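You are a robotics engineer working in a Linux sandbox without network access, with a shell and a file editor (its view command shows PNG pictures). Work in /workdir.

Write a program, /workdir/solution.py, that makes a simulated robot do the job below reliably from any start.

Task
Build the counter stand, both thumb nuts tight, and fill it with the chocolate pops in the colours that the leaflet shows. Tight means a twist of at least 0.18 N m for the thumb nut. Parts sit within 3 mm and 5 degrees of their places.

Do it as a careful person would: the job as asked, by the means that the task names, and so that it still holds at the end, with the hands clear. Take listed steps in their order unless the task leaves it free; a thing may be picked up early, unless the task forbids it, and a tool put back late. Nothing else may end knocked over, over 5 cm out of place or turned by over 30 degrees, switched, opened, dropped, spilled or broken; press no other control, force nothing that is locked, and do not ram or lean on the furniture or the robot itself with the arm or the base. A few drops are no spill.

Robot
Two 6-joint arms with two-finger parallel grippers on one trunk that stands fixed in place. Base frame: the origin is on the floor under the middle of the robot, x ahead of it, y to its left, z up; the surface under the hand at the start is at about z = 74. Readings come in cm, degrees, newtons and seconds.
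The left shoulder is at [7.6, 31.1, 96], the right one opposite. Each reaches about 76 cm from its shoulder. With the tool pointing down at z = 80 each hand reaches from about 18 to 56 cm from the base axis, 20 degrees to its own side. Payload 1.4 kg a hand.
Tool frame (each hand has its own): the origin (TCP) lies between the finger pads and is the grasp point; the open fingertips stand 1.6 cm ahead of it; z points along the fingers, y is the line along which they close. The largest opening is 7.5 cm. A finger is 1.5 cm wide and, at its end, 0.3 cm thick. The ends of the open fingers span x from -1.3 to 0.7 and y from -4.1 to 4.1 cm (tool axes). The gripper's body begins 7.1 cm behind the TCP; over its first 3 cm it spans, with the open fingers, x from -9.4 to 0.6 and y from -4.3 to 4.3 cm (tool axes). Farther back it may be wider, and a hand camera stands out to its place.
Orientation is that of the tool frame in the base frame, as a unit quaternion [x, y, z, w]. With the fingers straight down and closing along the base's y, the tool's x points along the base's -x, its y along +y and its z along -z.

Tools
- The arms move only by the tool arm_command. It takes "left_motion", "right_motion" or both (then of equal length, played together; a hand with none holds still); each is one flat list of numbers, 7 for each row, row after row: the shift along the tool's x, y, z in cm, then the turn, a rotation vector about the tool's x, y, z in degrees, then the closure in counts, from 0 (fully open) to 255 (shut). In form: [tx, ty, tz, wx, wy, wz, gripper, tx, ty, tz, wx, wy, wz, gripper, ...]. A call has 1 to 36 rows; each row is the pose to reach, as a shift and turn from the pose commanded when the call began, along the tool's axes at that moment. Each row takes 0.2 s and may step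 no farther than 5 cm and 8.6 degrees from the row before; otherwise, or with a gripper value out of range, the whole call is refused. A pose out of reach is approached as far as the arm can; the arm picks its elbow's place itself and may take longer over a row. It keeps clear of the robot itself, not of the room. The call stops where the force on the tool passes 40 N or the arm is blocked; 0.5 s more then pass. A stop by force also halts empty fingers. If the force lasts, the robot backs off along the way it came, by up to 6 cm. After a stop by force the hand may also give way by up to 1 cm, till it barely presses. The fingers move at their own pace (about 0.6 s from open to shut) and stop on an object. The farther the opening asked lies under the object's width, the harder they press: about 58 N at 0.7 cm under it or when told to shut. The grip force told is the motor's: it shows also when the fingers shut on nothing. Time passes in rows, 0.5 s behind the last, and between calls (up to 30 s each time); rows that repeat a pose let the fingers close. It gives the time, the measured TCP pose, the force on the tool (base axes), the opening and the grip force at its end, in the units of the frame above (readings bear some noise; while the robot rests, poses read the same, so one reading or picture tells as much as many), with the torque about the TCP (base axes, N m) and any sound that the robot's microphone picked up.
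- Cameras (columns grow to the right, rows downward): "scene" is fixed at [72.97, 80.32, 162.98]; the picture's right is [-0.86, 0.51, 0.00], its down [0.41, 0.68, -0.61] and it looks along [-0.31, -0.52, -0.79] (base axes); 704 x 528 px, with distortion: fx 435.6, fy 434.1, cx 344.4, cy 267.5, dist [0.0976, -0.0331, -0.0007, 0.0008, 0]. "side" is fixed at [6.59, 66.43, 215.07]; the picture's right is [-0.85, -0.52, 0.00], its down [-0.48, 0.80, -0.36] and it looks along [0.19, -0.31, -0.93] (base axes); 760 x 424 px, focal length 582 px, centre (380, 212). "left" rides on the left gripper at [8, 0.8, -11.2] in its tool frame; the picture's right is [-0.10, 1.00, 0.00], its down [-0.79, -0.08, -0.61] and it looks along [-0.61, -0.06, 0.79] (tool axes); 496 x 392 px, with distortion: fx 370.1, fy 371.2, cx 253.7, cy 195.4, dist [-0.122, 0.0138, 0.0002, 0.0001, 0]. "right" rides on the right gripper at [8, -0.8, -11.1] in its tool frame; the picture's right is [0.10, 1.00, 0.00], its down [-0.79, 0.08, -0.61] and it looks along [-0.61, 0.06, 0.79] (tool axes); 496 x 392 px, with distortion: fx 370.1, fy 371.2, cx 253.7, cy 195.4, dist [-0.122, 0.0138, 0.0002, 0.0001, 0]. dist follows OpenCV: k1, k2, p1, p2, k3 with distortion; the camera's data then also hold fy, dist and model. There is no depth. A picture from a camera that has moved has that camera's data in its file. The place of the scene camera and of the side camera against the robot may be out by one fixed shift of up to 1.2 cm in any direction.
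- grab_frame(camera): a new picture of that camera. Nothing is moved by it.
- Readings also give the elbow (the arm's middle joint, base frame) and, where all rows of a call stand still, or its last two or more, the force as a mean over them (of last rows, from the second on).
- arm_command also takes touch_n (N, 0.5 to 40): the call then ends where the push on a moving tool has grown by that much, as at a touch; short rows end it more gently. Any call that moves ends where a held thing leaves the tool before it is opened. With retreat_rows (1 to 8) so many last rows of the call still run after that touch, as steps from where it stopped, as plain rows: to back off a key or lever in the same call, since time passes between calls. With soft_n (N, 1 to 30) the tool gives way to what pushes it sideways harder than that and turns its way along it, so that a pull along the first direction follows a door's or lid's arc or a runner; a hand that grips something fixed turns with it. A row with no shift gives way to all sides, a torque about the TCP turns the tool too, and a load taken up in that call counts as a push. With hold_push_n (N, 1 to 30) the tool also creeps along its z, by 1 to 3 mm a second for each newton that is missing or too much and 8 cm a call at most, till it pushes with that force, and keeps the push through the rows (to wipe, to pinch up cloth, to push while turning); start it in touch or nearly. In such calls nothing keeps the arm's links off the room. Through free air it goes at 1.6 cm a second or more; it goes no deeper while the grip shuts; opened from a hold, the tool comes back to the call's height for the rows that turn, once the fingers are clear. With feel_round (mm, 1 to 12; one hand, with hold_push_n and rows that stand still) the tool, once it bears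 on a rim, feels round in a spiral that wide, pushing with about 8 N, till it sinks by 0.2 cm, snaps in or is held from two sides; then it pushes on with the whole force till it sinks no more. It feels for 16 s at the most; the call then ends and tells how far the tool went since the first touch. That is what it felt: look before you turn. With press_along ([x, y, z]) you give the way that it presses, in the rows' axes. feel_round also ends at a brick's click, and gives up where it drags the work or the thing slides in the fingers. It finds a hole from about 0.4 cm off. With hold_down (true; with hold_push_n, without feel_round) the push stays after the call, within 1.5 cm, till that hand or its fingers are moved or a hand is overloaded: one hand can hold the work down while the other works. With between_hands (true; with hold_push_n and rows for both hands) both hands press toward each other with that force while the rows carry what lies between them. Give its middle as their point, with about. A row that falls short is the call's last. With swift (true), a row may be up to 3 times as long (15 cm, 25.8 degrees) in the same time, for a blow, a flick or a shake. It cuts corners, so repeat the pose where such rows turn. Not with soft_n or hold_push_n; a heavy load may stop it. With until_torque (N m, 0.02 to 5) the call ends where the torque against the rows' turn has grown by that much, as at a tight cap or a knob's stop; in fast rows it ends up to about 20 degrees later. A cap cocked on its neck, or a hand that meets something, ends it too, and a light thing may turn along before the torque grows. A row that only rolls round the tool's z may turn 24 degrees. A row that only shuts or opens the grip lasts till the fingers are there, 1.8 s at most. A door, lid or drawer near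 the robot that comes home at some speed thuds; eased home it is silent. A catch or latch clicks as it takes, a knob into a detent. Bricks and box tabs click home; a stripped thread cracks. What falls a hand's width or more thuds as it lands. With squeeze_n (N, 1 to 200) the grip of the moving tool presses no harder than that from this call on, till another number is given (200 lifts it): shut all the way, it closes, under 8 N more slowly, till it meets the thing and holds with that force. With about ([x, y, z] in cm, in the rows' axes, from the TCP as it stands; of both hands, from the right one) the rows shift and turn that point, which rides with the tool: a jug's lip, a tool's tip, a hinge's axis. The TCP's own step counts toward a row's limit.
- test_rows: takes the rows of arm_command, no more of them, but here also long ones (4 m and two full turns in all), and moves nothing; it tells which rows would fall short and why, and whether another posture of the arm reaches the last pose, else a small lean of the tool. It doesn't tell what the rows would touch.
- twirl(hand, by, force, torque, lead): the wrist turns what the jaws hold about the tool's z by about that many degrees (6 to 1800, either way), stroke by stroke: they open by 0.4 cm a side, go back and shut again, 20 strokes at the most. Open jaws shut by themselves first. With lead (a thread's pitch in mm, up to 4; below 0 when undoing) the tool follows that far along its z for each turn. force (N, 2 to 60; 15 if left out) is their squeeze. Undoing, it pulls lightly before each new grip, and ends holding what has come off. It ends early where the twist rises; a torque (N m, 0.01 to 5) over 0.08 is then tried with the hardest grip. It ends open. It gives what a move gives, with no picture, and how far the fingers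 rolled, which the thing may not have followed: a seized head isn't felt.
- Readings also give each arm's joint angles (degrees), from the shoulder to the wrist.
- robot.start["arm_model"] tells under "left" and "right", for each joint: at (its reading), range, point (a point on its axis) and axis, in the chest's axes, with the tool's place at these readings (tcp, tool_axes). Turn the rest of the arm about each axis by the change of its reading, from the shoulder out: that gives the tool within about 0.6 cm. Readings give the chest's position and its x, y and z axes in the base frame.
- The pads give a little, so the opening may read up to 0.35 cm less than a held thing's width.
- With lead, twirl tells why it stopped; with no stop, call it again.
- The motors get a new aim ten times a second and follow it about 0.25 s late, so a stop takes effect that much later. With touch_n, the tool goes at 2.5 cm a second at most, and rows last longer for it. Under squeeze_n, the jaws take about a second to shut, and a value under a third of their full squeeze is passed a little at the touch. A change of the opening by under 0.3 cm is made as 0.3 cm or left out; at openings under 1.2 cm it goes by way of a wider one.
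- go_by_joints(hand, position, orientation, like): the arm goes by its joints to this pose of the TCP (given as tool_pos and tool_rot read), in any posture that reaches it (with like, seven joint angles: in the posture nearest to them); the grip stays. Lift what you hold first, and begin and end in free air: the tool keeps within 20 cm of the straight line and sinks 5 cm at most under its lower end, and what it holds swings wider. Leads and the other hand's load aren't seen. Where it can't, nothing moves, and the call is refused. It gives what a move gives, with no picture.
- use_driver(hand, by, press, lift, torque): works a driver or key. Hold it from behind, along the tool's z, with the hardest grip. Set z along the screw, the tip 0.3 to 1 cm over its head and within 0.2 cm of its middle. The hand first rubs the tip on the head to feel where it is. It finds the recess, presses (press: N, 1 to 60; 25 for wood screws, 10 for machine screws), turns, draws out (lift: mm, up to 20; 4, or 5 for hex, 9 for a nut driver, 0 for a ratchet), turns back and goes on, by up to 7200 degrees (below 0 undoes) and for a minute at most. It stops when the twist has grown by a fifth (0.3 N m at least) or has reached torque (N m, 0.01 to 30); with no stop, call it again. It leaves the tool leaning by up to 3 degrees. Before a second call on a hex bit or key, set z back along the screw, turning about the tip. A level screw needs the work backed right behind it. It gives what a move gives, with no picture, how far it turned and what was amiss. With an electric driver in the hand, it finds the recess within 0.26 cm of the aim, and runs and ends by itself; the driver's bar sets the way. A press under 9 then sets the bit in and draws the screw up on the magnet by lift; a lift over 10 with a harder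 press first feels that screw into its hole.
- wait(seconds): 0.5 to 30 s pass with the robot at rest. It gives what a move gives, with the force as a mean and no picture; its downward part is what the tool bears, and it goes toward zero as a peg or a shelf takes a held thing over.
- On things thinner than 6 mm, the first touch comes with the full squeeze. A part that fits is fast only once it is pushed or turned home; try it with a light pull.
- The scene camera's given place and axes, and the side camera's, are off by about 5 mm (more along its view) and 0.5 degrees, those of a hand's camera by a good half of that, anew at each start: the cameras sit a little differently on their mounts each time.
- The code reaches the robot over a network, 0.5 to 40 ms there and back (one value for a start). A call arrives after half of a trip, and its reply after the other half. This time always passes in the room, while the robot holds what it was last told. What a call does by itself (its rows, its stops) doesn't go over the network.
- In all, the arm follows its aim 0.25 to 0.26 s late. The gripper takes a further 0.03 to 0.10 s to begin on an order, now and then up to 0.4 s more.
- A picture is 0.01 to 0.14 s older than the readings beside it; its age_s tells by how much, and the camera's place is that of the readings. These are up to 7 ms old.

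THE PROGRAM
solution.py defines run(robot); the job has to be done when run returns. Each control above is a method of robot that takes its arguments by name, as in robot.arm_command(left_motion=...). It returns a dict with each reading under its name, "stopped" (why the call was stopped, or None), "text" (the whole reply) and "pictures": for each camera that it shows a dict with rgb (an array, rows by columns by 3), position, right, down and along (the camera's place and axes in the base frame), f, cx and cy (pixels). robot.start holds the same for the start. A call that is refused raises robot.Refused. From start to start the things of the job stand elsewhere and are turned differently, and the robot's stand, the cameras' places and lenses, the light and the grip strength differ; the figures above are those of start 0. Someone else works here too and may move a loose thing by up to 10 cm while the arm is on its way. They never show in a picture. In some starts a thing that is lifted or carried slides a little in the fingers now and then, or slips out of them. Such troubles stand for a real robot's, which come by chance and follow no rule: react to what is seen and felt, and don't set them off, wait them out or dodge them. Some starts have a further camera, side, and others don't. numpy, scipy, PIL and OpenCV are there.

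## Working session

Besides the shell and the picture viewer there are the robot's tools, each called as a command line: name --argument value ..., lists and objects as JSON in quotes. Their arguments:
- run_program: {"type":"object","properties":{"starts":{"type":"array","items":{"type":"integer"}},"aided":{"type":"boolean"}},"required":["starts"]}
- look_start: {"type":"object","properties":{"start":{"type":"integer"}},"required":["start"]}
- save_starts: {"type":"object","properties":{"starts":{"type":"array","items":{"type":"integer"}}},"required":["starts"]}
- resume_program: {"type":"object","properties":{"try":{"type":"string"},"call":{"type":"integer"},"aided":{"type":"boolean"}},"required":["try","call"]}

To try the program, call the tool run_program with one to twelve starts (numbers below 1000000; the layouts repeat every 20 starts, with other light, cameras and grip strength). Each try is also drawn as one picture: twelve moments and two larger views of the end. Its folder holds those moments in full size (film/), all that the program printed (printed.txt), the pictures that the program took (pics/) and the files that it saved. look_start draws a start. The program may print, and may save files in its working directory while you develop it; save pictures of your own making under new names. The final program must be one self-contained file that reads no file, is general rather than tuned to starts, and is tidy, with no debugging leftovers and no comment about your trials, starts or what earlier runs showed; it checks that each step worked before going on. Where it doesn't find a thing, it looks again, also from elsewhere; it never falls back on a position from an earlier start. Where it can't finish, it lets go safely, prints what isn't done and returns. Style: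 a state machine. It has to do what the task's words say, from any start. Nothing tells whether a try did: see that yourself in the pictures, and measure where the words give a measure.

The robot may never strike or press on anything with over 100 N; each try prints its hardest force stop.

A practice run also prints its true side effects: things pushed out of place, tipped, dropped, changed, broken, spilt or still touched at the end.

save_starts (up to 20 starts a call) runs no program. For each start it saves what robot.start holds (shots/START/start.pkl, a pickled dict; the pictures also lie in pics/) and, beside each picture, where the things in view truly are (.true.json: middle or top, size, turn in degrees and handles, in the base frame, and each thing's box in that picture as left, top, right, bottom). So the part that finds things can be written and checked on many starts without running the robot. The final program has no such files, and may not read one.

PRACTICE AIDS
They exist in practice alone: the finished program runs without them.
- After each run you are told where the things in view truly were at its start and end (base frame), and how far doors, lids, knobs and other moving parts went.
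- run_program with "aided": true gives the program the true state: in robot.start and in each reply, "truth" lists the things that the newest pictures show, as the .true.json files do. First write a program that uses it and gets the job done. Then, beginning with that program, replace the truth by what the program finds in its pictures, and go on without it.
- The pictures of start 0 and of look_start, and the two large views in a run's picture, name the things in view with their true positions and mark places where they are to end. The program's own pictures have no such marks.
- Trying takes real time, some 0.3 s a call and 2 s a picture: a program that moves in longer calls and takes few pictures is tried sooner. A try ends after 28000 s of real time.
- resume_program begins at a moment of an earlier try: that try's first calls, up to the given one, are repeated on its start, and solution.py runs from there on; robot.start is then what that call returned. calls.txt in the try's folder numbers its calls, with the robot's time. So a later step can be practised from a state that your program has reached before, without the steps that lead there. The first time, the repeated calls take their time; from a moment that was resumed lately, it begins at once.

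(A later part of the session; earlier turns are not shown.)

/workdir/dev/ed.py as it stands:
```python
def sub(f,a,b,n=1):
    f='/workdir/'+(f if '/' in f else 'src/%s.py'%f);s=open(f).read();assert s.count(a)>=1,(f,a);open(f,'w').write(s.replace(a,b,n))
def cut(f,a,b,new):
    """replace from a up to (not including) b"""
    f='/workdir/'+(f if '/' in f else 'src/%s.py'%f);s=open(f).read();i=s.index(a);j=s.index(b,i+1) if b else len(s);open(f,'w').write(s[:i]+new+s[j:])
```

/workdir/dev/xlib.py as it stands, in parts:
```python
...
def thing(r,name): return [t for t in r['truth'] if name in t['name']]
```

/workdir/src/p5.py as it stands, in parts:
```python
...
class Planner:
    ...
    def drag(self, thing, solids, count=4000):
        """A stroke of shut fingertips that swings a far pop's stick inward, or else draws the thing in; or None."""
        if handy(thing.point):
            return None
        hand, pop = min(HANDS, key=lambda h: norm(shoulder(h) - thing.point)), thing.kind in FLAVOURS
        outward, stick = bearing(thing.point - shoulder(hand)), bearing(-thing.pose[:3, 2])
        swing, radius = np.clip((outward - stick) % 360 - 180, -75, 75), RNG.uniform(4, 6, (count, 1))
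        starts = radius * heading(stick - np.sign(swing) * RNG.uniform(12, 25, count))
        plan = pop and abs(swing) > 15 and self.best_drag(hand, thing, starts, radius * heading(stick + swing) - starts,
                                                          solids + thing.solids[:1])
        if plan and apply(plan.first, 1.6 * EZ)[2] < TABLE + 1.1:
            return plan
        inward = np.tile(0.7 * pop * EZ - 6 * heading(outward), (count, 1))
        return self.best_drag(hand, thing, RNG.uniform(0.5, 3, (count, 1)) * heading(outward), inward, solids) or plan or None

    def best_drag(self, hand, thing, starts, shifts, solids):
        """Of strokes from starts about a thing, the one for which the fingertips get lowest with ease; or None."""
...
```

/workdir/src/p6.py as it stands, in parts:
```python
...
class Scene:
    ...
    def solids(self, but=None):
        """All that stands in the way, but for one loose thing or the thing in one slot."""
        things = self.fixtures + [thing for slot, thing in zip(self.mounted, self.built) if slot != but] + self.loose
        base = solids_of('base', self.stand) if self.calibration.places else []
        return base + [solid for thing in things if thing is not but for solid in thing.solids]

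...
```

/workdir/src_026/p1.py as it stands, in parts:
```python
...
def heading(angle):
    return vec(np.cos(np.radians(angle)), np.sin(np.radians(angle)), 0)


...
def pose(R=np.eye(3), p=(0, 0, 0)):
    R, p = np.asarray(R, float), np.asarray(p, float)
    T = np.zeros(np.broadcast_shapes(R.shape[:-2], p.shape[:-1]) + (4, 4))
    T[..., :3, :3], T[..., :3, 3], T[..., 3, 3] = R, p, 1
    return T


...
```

```bash
cd /workdir/dev; cat > tmp.py <<'EOF'
from ed import *
sub('p5',"""        plan = pop and abs(swing) > 15 and self.best_drag(hand, thing, starts, radius * heading(stick + swing) - starts,
                                                          solids + thing.solids[:1])
""","""        shifts, stick_is_down = radius * heading(stick + swing) - starts, pop and thing.pose[2, 2] > 0
        plan = stick_is_down and abs(swing) > 15 and self.best_drag(hand, thing, starts, shifts, solids + thing.solids[:1])
""")
EOF
python tmp.py; cd ..; for f in runs/032*/dbg.txt; do echo -n "$(echo $f | cut -c15-17) "; grep -E "STATE put |LOWER (nut|shelf)|PECK|ONROD|RUB|INSOCK False" $f | awk '/STATE/{printf " "; next} /LOWER/{if($0!~/mouth 0.00/) printf "%s", substr($4,1,1); next} /PECK True|RUB True/{printf "T"} /PECK False|RUB False/{printf "F"} /ONROD True/{printf "+"} /ONROD False/{printf "-"} /INSOCK/{printf "x"} END{print ""}' | tr -s ' '; done; grep -h ONROD runs/032*/dbg.txt | awk '{print $NF}' | tr -d ']' | sort -n | tr '\n' ' '; f=runs/032_start221/dbg.txt; n=$(grep -m1 "did not go" $f | sed 's/^\[\([0-9]*\).*/\1/'); awk -F'[[ ]' -v a=$((n-125)) -v b=$((n+60)) '$2>=a && $2<=b' $f | grep -E "STATE|PLAN|MEAS|LOWER|INSOCK|PRINT" | cut -c1-170
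```

```text
220  s nTn+ n+ 
221  s nFnTn+ n+ xxxxx 
224  s n+ n+ 
225  s n+ nTn+ 
226  T s n+
228  sTs n+ nTn+ 
230  sFsTsTs nFnTn+ n+ x 
231  s n-n+ n+ x 
234  sTs n+ n+ x 
237  sTs n+ n+ 
238  T s n+ nTn+ x
248  s nTn+ nTn+ x 
  0.03 0.04 0.05 0.05 0.06 0.06 0.06 0.07 0.07 0.07 0.08 0.08 0.09 0.13 0.13 0.13 0.14 0.14 0.15 0.17 0.17 0.55 [974 1557s] LOWER milk -0.06 mouth 1.80 [-0.2   0.86  0.08 -0.16  0.1   0.06] [-4.  -5.5  6.6] 0.9 TRUE (array([-3.99, -5.46,  6.7 ]), 2, 120.0)
[977 1558s]  MEAS [-4.2  -4.93  6.79] 8.2 TRUE (array([-3.99, -5.46,  6.7 ]), 2, 120.0)
[980 1566s]  MEAS [-4.2  -4.89  6.81] 8.7 TRUE (array([-3.99, -5.46,  6.7 ]), 2, 120.0)
[980 1566s] INSOCK False
[985 1576s]  MEAS [-4.45 -4.92 10.82] 7.3 TRUE (array([-4.19, -5.36, 10.7 ]), 2, 120.0)
[988 1584s]  MEAS [-4.47 -4.87 10.83] 8.1 TRUE (array([-4.19, -5.46, 10.7 ]), 2, 120.0)
[992 1588s]  MEAS [-4.27 -5.34 10.45] 3.0 TRUE (array([-4.01, -6.06, 10.6 ]), 6, 120.0)
[995 1595s]  MEAS [-4.05 -5.95 10.68] 6.8 TRUE (array([-4.01, -6.06, 10.6 ]), 6, 120.0)
[999 1598s]  MEAS [-4.09 -5.33 10.67] 0.9 TRUE (array([-3.99, -5.36, 10.5 ]), 1, 121.0)
[1002 1606s]  MEAS [-4.08 -5.33 10.67] 0.9 TRUE (array([-3.99, -5.46, 10.5 ]), 1, 121.0)
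[1015 1619s] LOWER milk 0.04 mouth 1.80 [-0.04  0.63 -0.35 -0.17 -0.09 -0.04] [-4.07 -5.45  6.69] 0.6 TRUE (array([-4.1 , -5.56,  6.7 ]), 2, 121.0)
[1018 1620s]  MEAS [-3.75 -5.18  6.47] 7.8 TRUE (array([-4.1 , -5.56,  6.7 ]), 2, 121.0)
[1021 1627s]  MEAS [-4.37 -5.03  6.82] 8.3 TRUE (array([-4.1 , -5.56,  6.7 ]), 2, 121.0)
[1021 1627s] INSOCK False
[1026 1633s]  MEAS [-4.32 -4.88 10.42] 9.4 TRUE (array([-4.29, -5.45, 10.4 ]), 3, 120.0)
[1029 1637s]  MEAS [-4.37 -5.19 10.57] 4.9 TRUE (array([-4.29, -5.45, 10.5 ]), 3, 120.0)
[1033 1640s]  MEAS [-4.35 -5.23 10.51] 4.2 TRUE (array([-4.1 , -5.76, 10.4 ]), 2, 120.0)
[1036 1646s]  MEAS [-4.18 -5.71 10.44] 2.6 TRUE (array([-4.1 , -5.76, 10.4 ]), 2, 120.0)
[1041 1650s]  MEAS [-3.83 -5.11 10.25] 6.3 TRUE (array([-4.09, -5.46, 10.5 ]), 1, 120.0)
[1044 1656s]  MEAS [-4.12 -5.39 10.66] 0.3 TRUE (array([-4.09, -5.46, 10.5 ]), 1, 120.0)
[1057 1668s] LOWER milk 0.06 mouth 1.80 [ 0.17  0.82 -0.06 -0.12  0.12 -0.06] [-3.89 -5.54  6.72] 0.8 TRUE (array([-3.89, -5.47,  6.7 ]), 4, 120.0)
[1060 1669s]  MEAS [-4.08 -4.87  6.9 ] 8.2 TRUE (array([-3.89, -5.47,  6.7 ]), 4, 120.0)
[1063 1673s]  MEAS [-4.08 -4.86  6.86] 8.4 TRUE (array([-3.89, -5.47,  6.7 ]), 4, 120.0)
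[1063 1673s] INSOCK False
[1068 1679s]  MEAS [-4.23 -4.73 10.34] 7.4 TRUE (array([-4.19, -5.26, 10.2 ]), 3, 120.0)
[1071 1687s]  MEAS [-4.2  -5.12 10.35] 2.7 TRUE (array([-4.19, -5.26, 10.2 ]), 3, 120.0)
[1075 1690s]  MEAS [-3.73 -5.13 10.31] 4.8 TRUE (array([-3.99, -5.36, 10.4 ]), 1, 120.0)
[1078 1698s]  MEAS [-4.09 -5.3  10.52] 0.9 TRUE (array([-3.99, -5.36, 10.4 ]), 1, 120.0)
[1092 1712s] LOWER milk 0.10 mouth 1.80 [ 0.27  0.63 -0.3  -0.17 -0.02 -0.1 ] [-4.07 -5.27  6.75] 0.7 TRUE (array([-4.19, -5.46,  6.7 ]), 0, 120.0)
[1095 1713s]  MEAS [-4.14 -4.97  6.81] 6.2 TRUE (array([-4.19, -5.46,  6.7 ]), 0, 120.0)
[1098 1717s]  MEAS [-4.14 -4.96  6.79] 6.4 TRUE (array([-4.09, -5.46,  6.7 ]), 0, 120.0)
[1098 1717s] INSOCK False
[1099 1720s] PRINT put: the milk did not go in
[1099 1720s] STATE recover ('milk', -4.2, -5.4)
[1104 1731s] STATE put ('milk', -4.2, -5.4)
[1111 1750s]  MEAS [-3.62 -5.15 10.87] 3.9 TRUE (array([-3.89, -5.47, 10.9 ]), 3, 116.0)
[1114 1754s]  MEAS [-3.9  -5.32 11.27] 3.6 TRUE (array([-3.89, -5.47, 10.9 ]), 3, 115.0)
[1118 1757s]  MEAS [-4.05 -5.09  9.83] 5.4 TRUE (array([-4.19, -5.46, 10.1 ]), 1, 115.0)
[1121 1763s]  MEAS [-4.21 -5.38 10.13] 1.1 TRUE (array([-4.19, -5.46, 10.1 ]), 1, 115.0)
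[1134 1775s] LOWER milk -0.06 mouth 1.80 [ 0.25  0.7  -0.25 -0.12  0.    0.06] [-4.05 -5.42  6.6 ] 0.7 TRUE (array([-4.09, -5.46,  6.7 ]), 1, 115.0)
[1137 1776s]  MEAS [-4.19 -5.18  6.71] 4.6 TRUE (array([-4.09, -5.46,  6.7 ]), 1, 115.0)
[1140 1786s]  MEAS [-4.15 -5.36  6.71] 2.3 TRUE (array([-4.1 , -5.56,  6.7 ]), 2, 115.0)
[1140 1786s] INSOCK True
[1146 1791s] STATE pick ('ruby', -4.2, 0.0)
[1146 1791s] PLAN ruby [60.98 -2.25 75.5 ] right 23.40  w 3.00 tilt 31 49
```

```bash
cd /workdir; ls runs/032_start221 | grep -E "d0977|d0980|d1018"; sed -n 131,212p src/p3.py; python - <<'EOF'
import cv2,glob,numpy as np
F=sorted(glob.glob('runs/032_start221/d0977*')+glob.glob('runs/032_start221/d0980*'))
I=[cv2.resize(cv2.imread(f),None,fx=.75,fy=.75,interpolation=cv2.INTER_AREA) for f in F]
cv2.imwrite('v/a.png',np.vstack([np.hstack(I[:2]),np.hstack(I[2:4])]))
EOF
```

```text
d0977_left.jpg
d0977_right.jpg
d0980_left.jpg
d0980_right.jpg
d1018_left.jpg
d1018_right.jpg


def find_stick(pictures, ball, flavour, directions):
    """Of the directions from a ball to the tip of its stick, the one that the pictures bear out best, and how well."""
    steps = np.append(np.linspace(BALL + 0.5, STICK - 0.4, 12), STICK + np.array([0.6, 1.0, 1.4]))
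    signs, total, count = np.where(steps < STICK, 1, -1), 0, 0
    for picture in pictures:
        centre = fit_thing([picture], SHAPES[flavour][:1], pose(p=ball), spread([0.01] * 3, [0.2] * 3), 5).pose[:3, 3]
        sight = unit(centre - picture.eye)
        points = centre + directions[:, None] * steps[:, None]
        aside = 0.5 * unit(np.cross(directions, sight))[:, None]
        shown = picture.sees(points) & (norm(np.cross(points - centre, sight)) > BALL + 0.15)
        uv = picture.project(np.array([points, points + aside, points - aside]))
        pale, bright = sample(picture.colour('stick'), uv), sample(picture.tones[..., 2], uv)
        line = pale[0] - np.maximum(pale[1:].min(0), 0.5 * pale[1:].max(0))
        ridge = np.minimum(pale[0], np.abs(bright[0] - bright[1:]).min(0) / 0.15)
        total = total + (np.maximum(line, 0.7 * ridge) * shown) @ signs
        count = count + shown[:, signs > 0].sum(1)
    scores = total / (0.5 * count + 0.5 * count.max() + 6)
    return directions[scores.argmax()], scores.max()


def seek_ball(picture, flavour, T, doubt, reach):
    """The pose near T at which the colour and the rings of a ball best suit a picture."""
    turns = np.vstack([np.zeros(3), 1.3 * RNG.multivariate_normal(np.zeros(3), doubt[:3, :3], 24)])
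    shifts = grid(*[np.arange(-reach, reach + 1, 1.5)] * 2)
    shifts, ball = shifts[norm(shifts) <= reach], T[:3, 3]

    def mean_at(image, points):
        uv = picture.project(points) + shifts[:, None]
        free = sample(picture.free, uv)
        return (sample(image, uv) * free).sum(1) / (free.sum(1) + 12)

    spokes, colour = outline(SHAPES[flavour][0], T, picture.eye)[0] - ball, picture.colour(flavour)
    face = mean_at(colour, ball + np.vstack([0.5 * spokes, 0.85 * spokes])) - mean_at(colour, ball + 1.15 * spokes)
    poses = twisted(T, np.column_stack([turns, 0 * turns]))
    rings = [np.vstack([outline(ring, P, picture.eye)[0] for ring in RINGS[flavour]]) for P in poses]
    scores = face + 1.5 * np.array([mean_at(picture.thin_lines(flavour), points) for points in rings])
    turn, shift = np.unravel_index(np.argmax(scores - 0.1 * (norm(shifts) / reach) ** 2), scores.shape)
    ray = picture.rays(picture.project(ball) + shifts[shift])
    return pose(poses[turn, :3, :3], picture.eye + ray * norm(ball - picture.eye))


def borne_out(fit, pieces, spare=12):
    """The share of some pieces' visible outline that was found, in the picture that shows them best."""
    agreeing, visible = fit.support[:, pieces].sum(1).T
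    return (agreeing / (visible + spare)).max()


def refit_pop(pictures, flavour, T, doubt, reach, ground=None):
    """A pop's pose near T: first by its ball and rings, then with its stick as well."""
    nearest = min(pictures, key=lambda picture: norm(picture.eye - T[:3, 3]))
    head = [SHAPES[flavour][0]._replace(ground=ground)] + RINGS[flavour]
    ball = fit_thing(pictures, head, T, doubt, 5, seek_ball(nearest, flavour, T, doubt, reach))
    turns = RNG.multivariate_normal(np.zeros(3), ball.doubt[:3, :3] + np.eye(3), 600) * RNG.uniform(0, 2.5, (600, 1))
    stick, score = find_stick(pictures, ball.pose[:3, 3], flavour, -rot(turns) @ ball.pose[:3, 2])
    guess = along(ball.pose[:3, 3], -stick, T[:3, 0]) if score > 0.25 else ball.pose
    fit = fit_thing(pictures, head + SHAPES[flavour][1:], T, doubt, 4, guess)
    return fit.pose, max(likeness(pictures, flavour, fit), borne_out(fit, [1, 2, 3]) ** 2,
                         borne_out(fit, [0], 4) * borne_out(fit, [4]))


def refit(pictures, kind, T, doubt, reach):
    """The pose of a thing that is expected near T, and how well the pictures bear it out."""
    if kind in FLAVOURS:
        seen, merit = refit_pop(pictures, kind, T, doubt, reach)
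        return (seen, merit) if merit > 0.35 else refit_pop(pictures, kind, T, doubt, reach, 'any')
    fit = fit_thing(pictures, SHAPES[kind], T, doubt, reach)
    return fit.pose, max(likeness(pictures, kind, fit), borne_out(fit, slice(1, None)) ** 2)


def shows_stick(picture, flavour, T):
    """Whether a picture shows a good length of the stick of a pop at T."""
    return fit_thing([picture], SHAPES[flavour], T, spread([0.5] * 3, [0.05] * 3), 3).support[0, 1, 0] > 16


def crosswise(eyes, others, point):
    """The sines of the angles, seen from above, between the eyes' and the others' lines to a point."""
    a, b = (unit((np.reshape(v, (-1, 3)) - point) * [1, 1, 0]) for v in (eyes, others))
    return norm(np.cross(a[:, None], b))
```

```bash
cd /workdir; ls; wc -l src/*; cat dev/build.sh; grep -n "def in_socket" -A48 src/p7.py
```

```text
__pycache__
dev
pics
runs
shots
solution.py
src
src_026
start0
v
   293 src/p1.py
   396 src/p2.py
   324 src/p3.py
   383 src/p4.py
   244 src/p5.py
   257 src/p6.py
   438 src/p7.py
   250 src/p8.py
  2585 total
#!/bin/bash
cd /workdir; cat src/p[0-9].py > solution.py
for f in "$@"; do cat dev/$f.py >> solution.py; done
python -m py_compile solution.py && wc -l solution.py
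302:    def in_socket(self, seat):
303-        """Whether the cameras see the stick of the held pop down in the socket of its seat."""
304-        self.measure_at_work()
305-        point = (SOCKET - STICK) * EZ
306-        miss = apply(self.held_pose(), point) - apply(self.scene.stand @ seat, point)
307-        return norm(miss[:2]) < 0.45 and miss[2] < 0.7
308-
309-    def on_rod(self, seat):
310-        """Whether a look from a fresh side bears out that the held nut has come down over the end of its rod."""
311-        self.station_watcher([self.rig.eye(hand) for hand in HANDS])
312-        self.measure_at_work()
313-        return (self.held_pose() - self.scene.stand @ seat)[2, 3] < 0.27
314-
315-    def let_go(self):
316-        rig, hold = self.rig, self.hold
317-        now, aim = rig.tool(hold.hand), rig.aimed(hold.hand)
318-        rig.slide(hold.hand, shifted(now, max(aim[2, 3] - now[2, 3], -0.15) * EZ))
319-        rig.set_gap(hold.hand, hold.width + RELEASE_GAP)
320-        self.hold, rig.load[hold.hand] = None, NO_LOAD
321-        rig.slide(hold.hand, rig.tool(hold.hand) @ pose(p=-3.4 * EZ), 0.3)
322-
323-    def insert(self, place):
324-        """Brings the held thing onto its rod or into its socket. Gives its seat in the stand's frame."""
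325-        rig, hold = self.rig, self.hold
326-        seat, mouth, seek = self.bring(place), place.entry, self.peck if hold.kind == 'nut' else self.rub
327-        near = {'nut': 0.22, 'pillar': mouth - 1.5}.get(hold.kind, 0.35)
328-        for attempt in range(5):
329-            if attempt:
330-                self.station_watcher([rig.eye(hand) for hand in HANDS])
331-            self.line_up(seat, mouth + HOVER)
332-            goal = shifted(self.above(seat, 0), 0.15 * heading(120 * attempt) * (attempt > 1))
333-            rig.resync(hold.hand)
334-            left = self.lower(goal, mouth)
335-            while left > near and hold.kind not in FLAVOURS and seek(goal):
336-                left = self.lower(goal, mouth, 0)
337-            if hold.kind == 'pillar' and 0.35 < left < near:
338-                rig.set_gap(hold.hand, 0, SQUEEZE['slack'])
339-                self.lower(goal, mouth, 0)
340-            self.scene.calibration.new_place(0.15)
341-            if self.in_socket(seat) if hold.kind in FLAVOURS else left < near and (hold.kind != 'nut' or self.on_rod(seat)):
342-                return seat
343-            rig.slide(hold.hand, shifted(goal, (mouth + HOVER + 0.4) * EZ), 0.2)
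344-        raise Setback('the %s did not go in' % hold.kind)
345-
346-    def set_down(self, place):
347-        """Sets the held thing down on the table."""
348-        rig, scene, hold = self.rig, self.scene, self.hold
349-        places = [place._replace(pose=shifted(place.pose, lift * EZ)) for lift in (0, 0.3, 0.6)]
350-        plan = next(filter(None, map(self.plan_put, places)), None)
```

View /workdir/v/a.png

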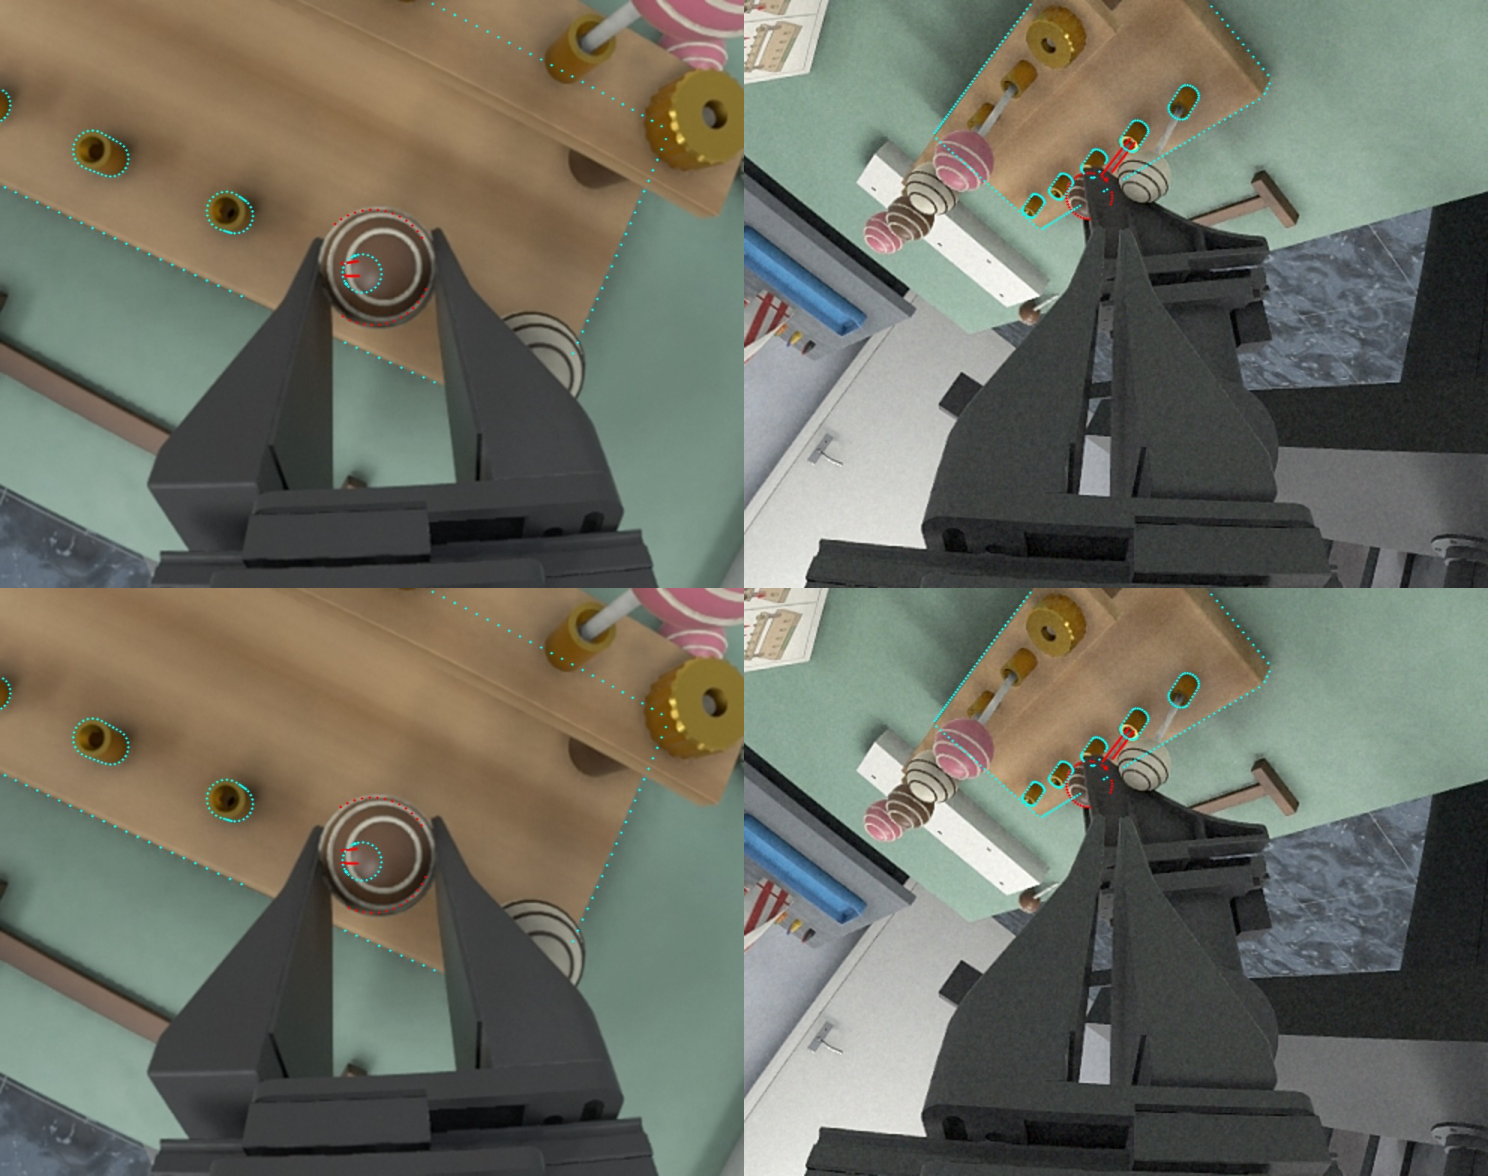

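```bash
cd /workdir; sed -n 1,301p src/p7.py
```

```text
# ------------------------------------------------------------------------------------- handling

SQUEEZE = {'pillar': 25, 'nut': 40, 'shelf': 40, 'stick': 30, 'slack': 3, **dict.fromkeys(FLAVOURS, 5)}
LEAD = np.array([1, 1, 1, 0.4, 0.4, 0])

# A nut drops onto its rod to LEAD_IN above its seat and turns about THREAD degrees from there.
# Twists are in N m; TIGHT leaves a margin over the 0.18 asked for, yet does not swing the stand.
LEAD_IN, THREAD, SNUG, TIGHT = 0.7, 2000, 0.11, 0.3
FINGERTIPS = vec(0, [-1.5, 1.5], 1.2)

# The points of a thing, in its own frame, that have to find a rod or a socket.
PROBES = {'pillar': vec(0, 0, [-PILLAR_HEIGHT / 2]), 'nut': vec(0, 0, [-NUT_HEIGHT / 2]),
          'shelf': vec(0, [ROD_Y, -ROD_Y], -SHELF_THICK / 2), **dict.fromkeys(FLAVOURS, vec(0, 0, [-STICK]))}


def trusted(picture):
    """The picture with its camera's pose taken as true, so that it tells where things are against the hand itself."""
    picture.doubt = Calibration.SCATTER
    return picture


class Hold:
    """A thing in a hand: its pose in the tool's frame, its width there, the opening, and where it came from."""

    def __init__(self, hand, kind, grip, width, gap, origin):
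        self.hand, self.kind, self.grip, self.width, self.gap, self.origin = hand, kind, grip, width, gap, origin

    @property
    def grips(self):
        """This one grip, in the form in which the planner lists grips."""
        return self.grip[None], np.array([self.width]), np.zeros(1)

    @property
    def by_ball(self):
        return self.kind in FLAVOURS and self.width > BALL

    def square(self):
        """Makes the grip such as the flat pads force it to be, and gives the doubt that is left about it."""
        if self.kind != 'shelf':
            axis = self.grip[:3, 2] * ([1, 1, 1] if self.by_ball else [1, 0, 1])
            self.grip = along(self.grip[:3, 3] * [1, 0, 1], axis, self.grip[:3, 0])
        turn = [4, 6, 4] if self.by_ball else [1.5, 3, 1.5] if self.kind == 'shelf' else [0.6, 3, 0.6]
        return spread(turn, [0.3, 0.1, 0.3])


class Hands:
    """Taking things and putting them."""

    def __init__(self, rig, scene, planner):
        self.rig, self.scene, self.planner = rig, scene, planner
        self.hold = None

    def find_again(self, hand, thing):
        """Corrects the pose of a loose thing that lies before the hand, from elsewhere if it is not plain to see."""
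        scene, picture = self.scene, self.rig.picture(hand)
        doubt = spread([3, 3, 5], [0.45] * 3) if thing.kind in FLAVOURS else spread([0.7, 0.7, 2], [0.5, 0.5, 0.2])
        spheres, solids = place_spheres(thing.pose, spheres_of(thing.kind)), scene.solids(thing)
        points = spheres[:, :3]
        for last in (False, True):
            plain = np.average(in_sight(picture.eye[None], points, solids, 0.4)[0] | ~picture.sees(points), 0, spheres[:, 3] ** 2)
            seen, merit = refit([trusted(picture)], thing.kind, thing.pose, doubt, 22)
            if merit > 0.3 and (last or plain > 0.7):
                thing.pose = seen
                return
            if not last:
                picture = scene.close_look(points, 18, solids, [hand], earlier=[picture])
        raise Setback('the %s is not where it was' % thing.kind)

    def lookout(self, hand, ready, thing):
        """The pose, at or above the one ready for a grip, from which the hand's camera sees most of the thing."""
        rig, rises = self.rig, np.arange(0, 7.0)
        poses, solids = shifted(ready, vec(0, 0, rises)), self.scene.solids(thing)
        q, margin = rig.calibration.joints(hand, poses)
        cameras, spheres = rig.calibration.camera(hand, q), place_spheres(thing.pose, spheres_of(thing.kind))
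        shown = self.scene.share_in_view(hand, cameras, spheres[:, :3]) & in_sight(cameras[:, :3, 3], spheres[:, :3], solids, 0.5)
        free = np.logical_and.accumulate((margin > 1) & (rig.room(hand, q, solids) > 0.2))
        return poses[np.argmax(free * (1 + np.average(shown, 1, spheres[:, 3]) - 0.03 * rises))]

    def approach(self, hand, thing, tool, back):
        """Goes to a tool pose by way of one behind it, both corrected by a look at the thing. Gives the pose."""
        rig, expected = self.rig, thing.pose
        lookout = rig.posture(hand, self.lookout(hand, tool @ back, thing))
        rig.travel(hand, lookout, self.scene.solids(), 0.8)
        self.find_again(hand, thing)
        if effort(rig.q(hand), lookout) > 0.2:
            rig.travel(hand, lookout, self.scene.solids(), 0.8)
        twist = twist_to(expected, thing.pose)
        tool = shifted(turned(tool, twist[:3] * EZ, expected[:3, 3]), twist[3:])
        q, margin = rig.calibration.joints(hand, np.array([tool @ back, tool]))
        blocked = norm(twist[3:]) > 1 and rig.room(hand, q, self.scene.solids(thing)).min() < 0
        if blocked or margin.min() < -1.5 or clearance(rig.spheres(hand, q), ROBOT_BODY, 0).min() < -0.2:
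            raise PoorPlan('the %s lies otherwise than planned for' % thing.kind)
        rig.resync(hand)
        rig.trace(hand, np.concatenate([straight(rig.tool(hand), tool @ back), straight(tool @ back, tool)[1:]]), 0.3)
        if norm((rig.tool(hand) - tool)[:3, 3]) > 1.3:
            raise Setback('the fingers were held up on their way to the %s' % thing.kind)
        rig.settle(hand, tool, FINGERTIPS, 0.12, 3)
        return tool

    def drag(self, thing, stroke):
        """Lays the shut fingertips behind a thing and draws them along."""
        rig, hand = self.rig, stroke.hand
        self.set_fingers(hand, SHUT)
        tool = self.approach(hand, thing, shifted(stroke.first, EZ), pose(p=2 * stroke.first[2, :3]))
        for _ in range(4):
            rig.slide(hand, shifted(rig.aimed(hand), (tool - rig.tool(hand))[:3, 3] - 1.1 * EZ), 0.2)
        rig.slide(hand, shifted(rig.aimed(hand), stroke.shift + 0.7 * unit(stroke.shift)), 0.12)
        rig.slide(hand, shifted(rig.tool(hand), 4 * EZ), 0.3)

    def pick(self, thing, plan):
        rig, scene, hand, tool = self.rig, self.scene, plan.hand, thing.pose @ inv(plan.grip)
        self.planner.tried.append(tool)
        self.set_fingers(hand, plan.width + SPARE_GAP)
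        self.approach(hand, thing, tool, pose(p=-BACK_OFF * EZ))
        gap = rig.set_gap(hand, 0, SQUEEZE[thing.kind if plan.width > 1 else 'stick'])
        if abs(gap - plan.width + 0.1) > 0.3:
            raise Setback('the fingers did not close on the %s' % thing.kind)
        grip = inv(rig.tool(hand)) @ thing.pose
        grip[1, 3] = plan.grip[1, 3]
        self.hold = Hold(hand, thing.kind, grip, plan.width, gap, thing.pose)
        scene.loose.remove(thing)
        rig.load[hand] = place_spheres(grip, spheres_of(thing.kind))
        self.withdraw(hand, 3)
        self.measure_in_hand()
        self.planner.tried.pop()

    def withdraw(self, hand, least=0, gap=None):
        """Draws a hand out from among the things until it has room, also for the given gap; straight up if it holds one."""
        rig, tool = self.rig, self.rig.tool(hand)
        ways = EZ[None] if len(rig.load[hand]) else unit([-tool[:3, 2], EZ - tool[:3, 2], EZ, EZ + EX])
        lengths = np.arange(0, 11, 0.5)
        poses = shifted(tool, ways[:, None] * lengths[:, None])
        q, margin = rig.calibration.joints(hand, poses)
        rooms = np.minimum([rig.room(hand, q, self.scene.solids(), g) for g in (None, gap)], 1) + 0.05 * np.minimum(margin, 0)
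        way = np.argmax(rooms[0, :, :10].mean(1) - [0, 0, 0, 0.3][:len(ways)])
        end = np.argmax(np.where(lengths < least, -np.inf, rooms[:, way].min(0) - 0.03 * lengths))
        if end:
            rig.slide(hand, poses[way, end], 0.25)

    def set_fingers(self, hand, gap):
        """Opens or shuts an empty hand, gently and clear of all things."""
        rig = self.rig
        if rig.grip[hand] != closure(gap):
            self.withdraw(hand, 0, gap)
            if rig.set_gap(hand, gap, SQUEEZE['slack']) > gap and rig.grip_force(hand) > 1.2:
                rig.set_gap(hand, rig.gap(hand) + RELEASE_GAP)
                raise Setback('something is between the fingers')

    def holding(self):
        """Whether the thing is still in the hand; forgets it if not."""
        hold = self.hold
        if hold and abs(self.rig.gap(hold.hand) - hold.gap) > min(0.45, hold.gap / 2):
            self.hold, self.rig.load[hold.hand] = None, NO_LOAD
        return self.hold is not None

    def check_hold(self):
        kind = self.hold.kind
        if not self.holding():
            raise Setback('the %s left the hand' % kind)

    def held_pose(self):
        return self.rig.tool(self.hold.hand) @ self.hold.grip

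    def measure_in_hand(self):
        self.measure([trusted(self.rig.picture(self.hold.hand))])

    def measure(self, pictures):
        """Sees how the thing sits in the hand, farther afield if it seems to have slid. Tells whether it was seen."""
        self.check_hold()
        rig, hold = self.rig, self.hold
        tool, best = rig.tool(hold.hand), (None, 0)
        axes = np.kron(np.eye(2), tool[:3, :3])
        doubt = axes @ hold.square() @ axes.T
        for scale in (1, 2.2):
            if best[1] < 0.45:
                seen, merit = refit(pictures, hold.kind, tool @ hold.grip, scale ** 2 * doubt, 14 * scale)
                best = (seen, merit) if merit > 1.2 * best[1] else best
        if best[1] > 0.2:
            hold.grip = inv(tool) @ best[0]
            rig.load[hold.hand] = place_spheres(hold.grip, spheres_of(hold.kind))
        return best[1] > 0.2

    def measure_at_work(self):
        """Measures the held thing against the stand; from a third side unless two pictures tell all."""
        scene, hold = self.scene, self.hold
        pictures = watched, own = self.look_at_work(hold.hand)
        seen, T = self.measure(pictures), self.held_pose()
        eyes = [p.eye for p in pictures if hold.kind in FLAVOURS and shows_stick(p, hold.kind, T)]
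        if not seen or hold.kind in FLAVOURS and crosswise(eyes, eyes, T[:3, 3]).max(initial=0) < 0.5:
            self.station_watcher(eyes + [watched.eye])
            if not self.measure(scene.update([scene.look(watched.hand, [Thing(hold.kind, T)]), watched, own])):
                raise Setback('the %s is not seen in the hand' % hold.kind)

    def plan_put(self, place):
        return self.planner.puts(self.hold.hand, *self.hold.grips, place, self.scene.solids(), 0)

    def station_watcher(self, others):
        """Brings the free hand's camera to where it sees the stand and the held thing, across the other views of it."""
        rig, scene, hold = self.rig, self.scene, self.hold
        hand, T = OTHER[hold.hand], self.held_pose()
        probes = apply(T, PROBES[hold.kind])
        focus = np.vstack([probes, probes - EZ * 1.2, probes + EZ * 1.2, T[:3, 3] + 1.6 * EZ])
        rim = apply(scene.stand, grid([-7.5, 7.5], np.linspace(-15.5, 15.5, 6), [BASE_TOP]))
        postures, cameras = rig.viewpoints(hand, (2 * focus.mean(0) + rim.mean(0)) / 3, 22, 55, 15)
        eyes, arm = cameras[:, :3, 3], rig.spheres(hold.hand, load=NO_LOAD)
        shown = [scene.share_in_view(hand, cameras, points) & ~hidden(eyes[:, None], points, arm) for points in (focus, rim)]
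        lines = eyes - probes.mean(0)
        merits = (80 * (shown[0] & in_sight(eyes, focus, scene.solids(), 0)).mean(1) + 30 * shown[1].mean(1)
                  + 35 * crosswise(eyes, others, T[:3, 3]).min(1) - 15 * np.abs(unit(lines)[:, 2] - 0.5) - 0.7 * norm(lines)
                  - 1.5 * effort(rig.q(hand), postures))
        scene.go_to_best(hand, postures, merits, scene.unexplored() + rig.arm_solids(hold.hand, 3))

    def look_at_work(self, hand):
        """Pictures from the watching hand and the working hand."""
        held = [Thing(self.hold.kind, self.held_pose())] if self.hold else []
        pictures = self.scene.update([self.scene.look(h, held) for h in (OTHER[hand], hand)])
        if all(p.on_stand is None for p in pictures):
            raise Setback('the stand is not where it was')
        return pictures

    def above(self, seat, height):
        """The tool pose that holds the thing so high above a seat given in the stand's frame."""
        return shifted(self.scene.stand @ seat, height * EZ) @ inv(self.hold.grip)

    def bring(self, place):
        """Carries the thing over its place. Gives the place in the stand's frame, with the spin chosen."""
        rig, scene, hand = self.rig, self.scene, self.hold.hand
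        plan = self.plan_put(place)
        if plan is None:
            raise Setback('the %s cannot be put from this grip' % self.hold.kind)
        seat = inv(scene.stand) @ plan.target
        self.set_fingers(OTHER[hand], SHUT)
        rig.travel(hand, rig.posture(hand, self.above(seat, place.entry + HOVER + 0.4)), scene.solids(), 0.6)
        self.station_watcher([rig.eye(hand)])
        return seat

    def line_up(self, seat, height):
        """Holds the thing true above its seat, as two cameras see it."""
        rig, hold = self.rig, self.hold
        for _ in range(4):
            self.measure_at_work()
            tool, probes = self.above(seat, height), apply(hold.grip, PROBES[hold.kind])
            twist = twist_to(rig.tool(hold.hand), tool)
            if norm(twist[:3]) < 2.5 and norm(twist[3:] * [1, 1, 0.5]) < 0.6:
                return
            rig.settle(hold.hand, tool, probes, 0.2, 2)

    def miss(self, goal):
        """The twist that is wanting to a goal, its shift taken halfway between the hand and the held thing's end."""
        now, probes = self.rig.tool(self.hold.hand), apply(self.hold.grip, PROBES[self.hold.kind])
        error = twist_to(now, goal)
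        error[3:] = 0.5 * error[3:] + 0.5 * (apply(goal, probes) - apply(now, probes)).mean(0)
        return error

    def lower(self, goal, mouth, run_up=0.6):
        """Sinks the tool on the upright line to a goal, slowest about the height of the mouth.

        Ends there or where the tool is held up, and gives the height that is left.
        """
        rig, hand, trail = self.rig, self.hold.hand, []
        lead = np.clip(twist_to(rig.tool(hand), rig.aimed(hand)), -LEAD, LEAD)
        while True:
            self.check_hold()
            height, level = (T[2, 3] - goal[2, 3] for T in (rig.tool(hand), rig.aimed(hand)))
            trail.append((level, height))
            earlier = [then for aim, then in trail if level + 0.7 < aim <= trail[0][0] - run_up]
            if height < -0.15 or height - level > 1.5 or earlier and earlier[-1] - height < 0.2:
                return height
            lead = np.clip(lead + 0.6 * self.miss(goal) * (len(trail) > 1), -LEAD, LEAD)
            step = np.clip(0.5 * min(abs(level - mouth), max(level, 0)), 0.25, 1.0)
            rig.slide(hand, shifted(twisted(goal, lead), (level - step) * EZ), 0.3)

    def rub(self, goal):
        """Draws the held thing to and fro, star-wise, over the rod that holds it up. Tells whether it sank."""
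        rig, hand = self.rig, self.hold.hand
        centre, top, misses = rig.aimed(hand), rig.tool(hand)[2, 3], [np.zeros(3)]
        for turn, reach in enumerate(np.linspace(0.4, 0.9, 10)):
            rig.slide(hand, shifted(centre, reach * heading(165 * turn)), 0.07)
            self.check_hold()
            if rig.tool(hand)[2, 3] < top - 0.25:
                return True
            misses.append(self.miss(goal)[3:] * [1, 1, 0])
            centre = shifted(centre, 0.2 * (misses[-1] + misses[-2]))
        return False

    def peck(self, goal):
        """Taps the held thing, in a spiral, on the rod that holds it up. Tells whether it sank."""
        rig, hand = self.rig, self.hold.hand
        centre, top = rig.aimed(hand), rig.tool(hand)[2, 3]
        for count in range(1, 17):
            offset = 0.068 * np.sqrt(count) * heading(137.5 * count)
            up, down = shifted(centre, offset + 1.8 * EZ), shifted(centre, offset)
            rig.trace(hand, np.concatenate([straight(rig.aimed(hand), up), straight(up, down)]), 0.15)
            self.check_hold()
            if rig.tool(hand)[2, 3] < top - 0.2:
                return True
            centre = shifted(centre, 0.5 * (self.miss(goal)[3:] + offset) * [1, 1, 0])
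        return False
```

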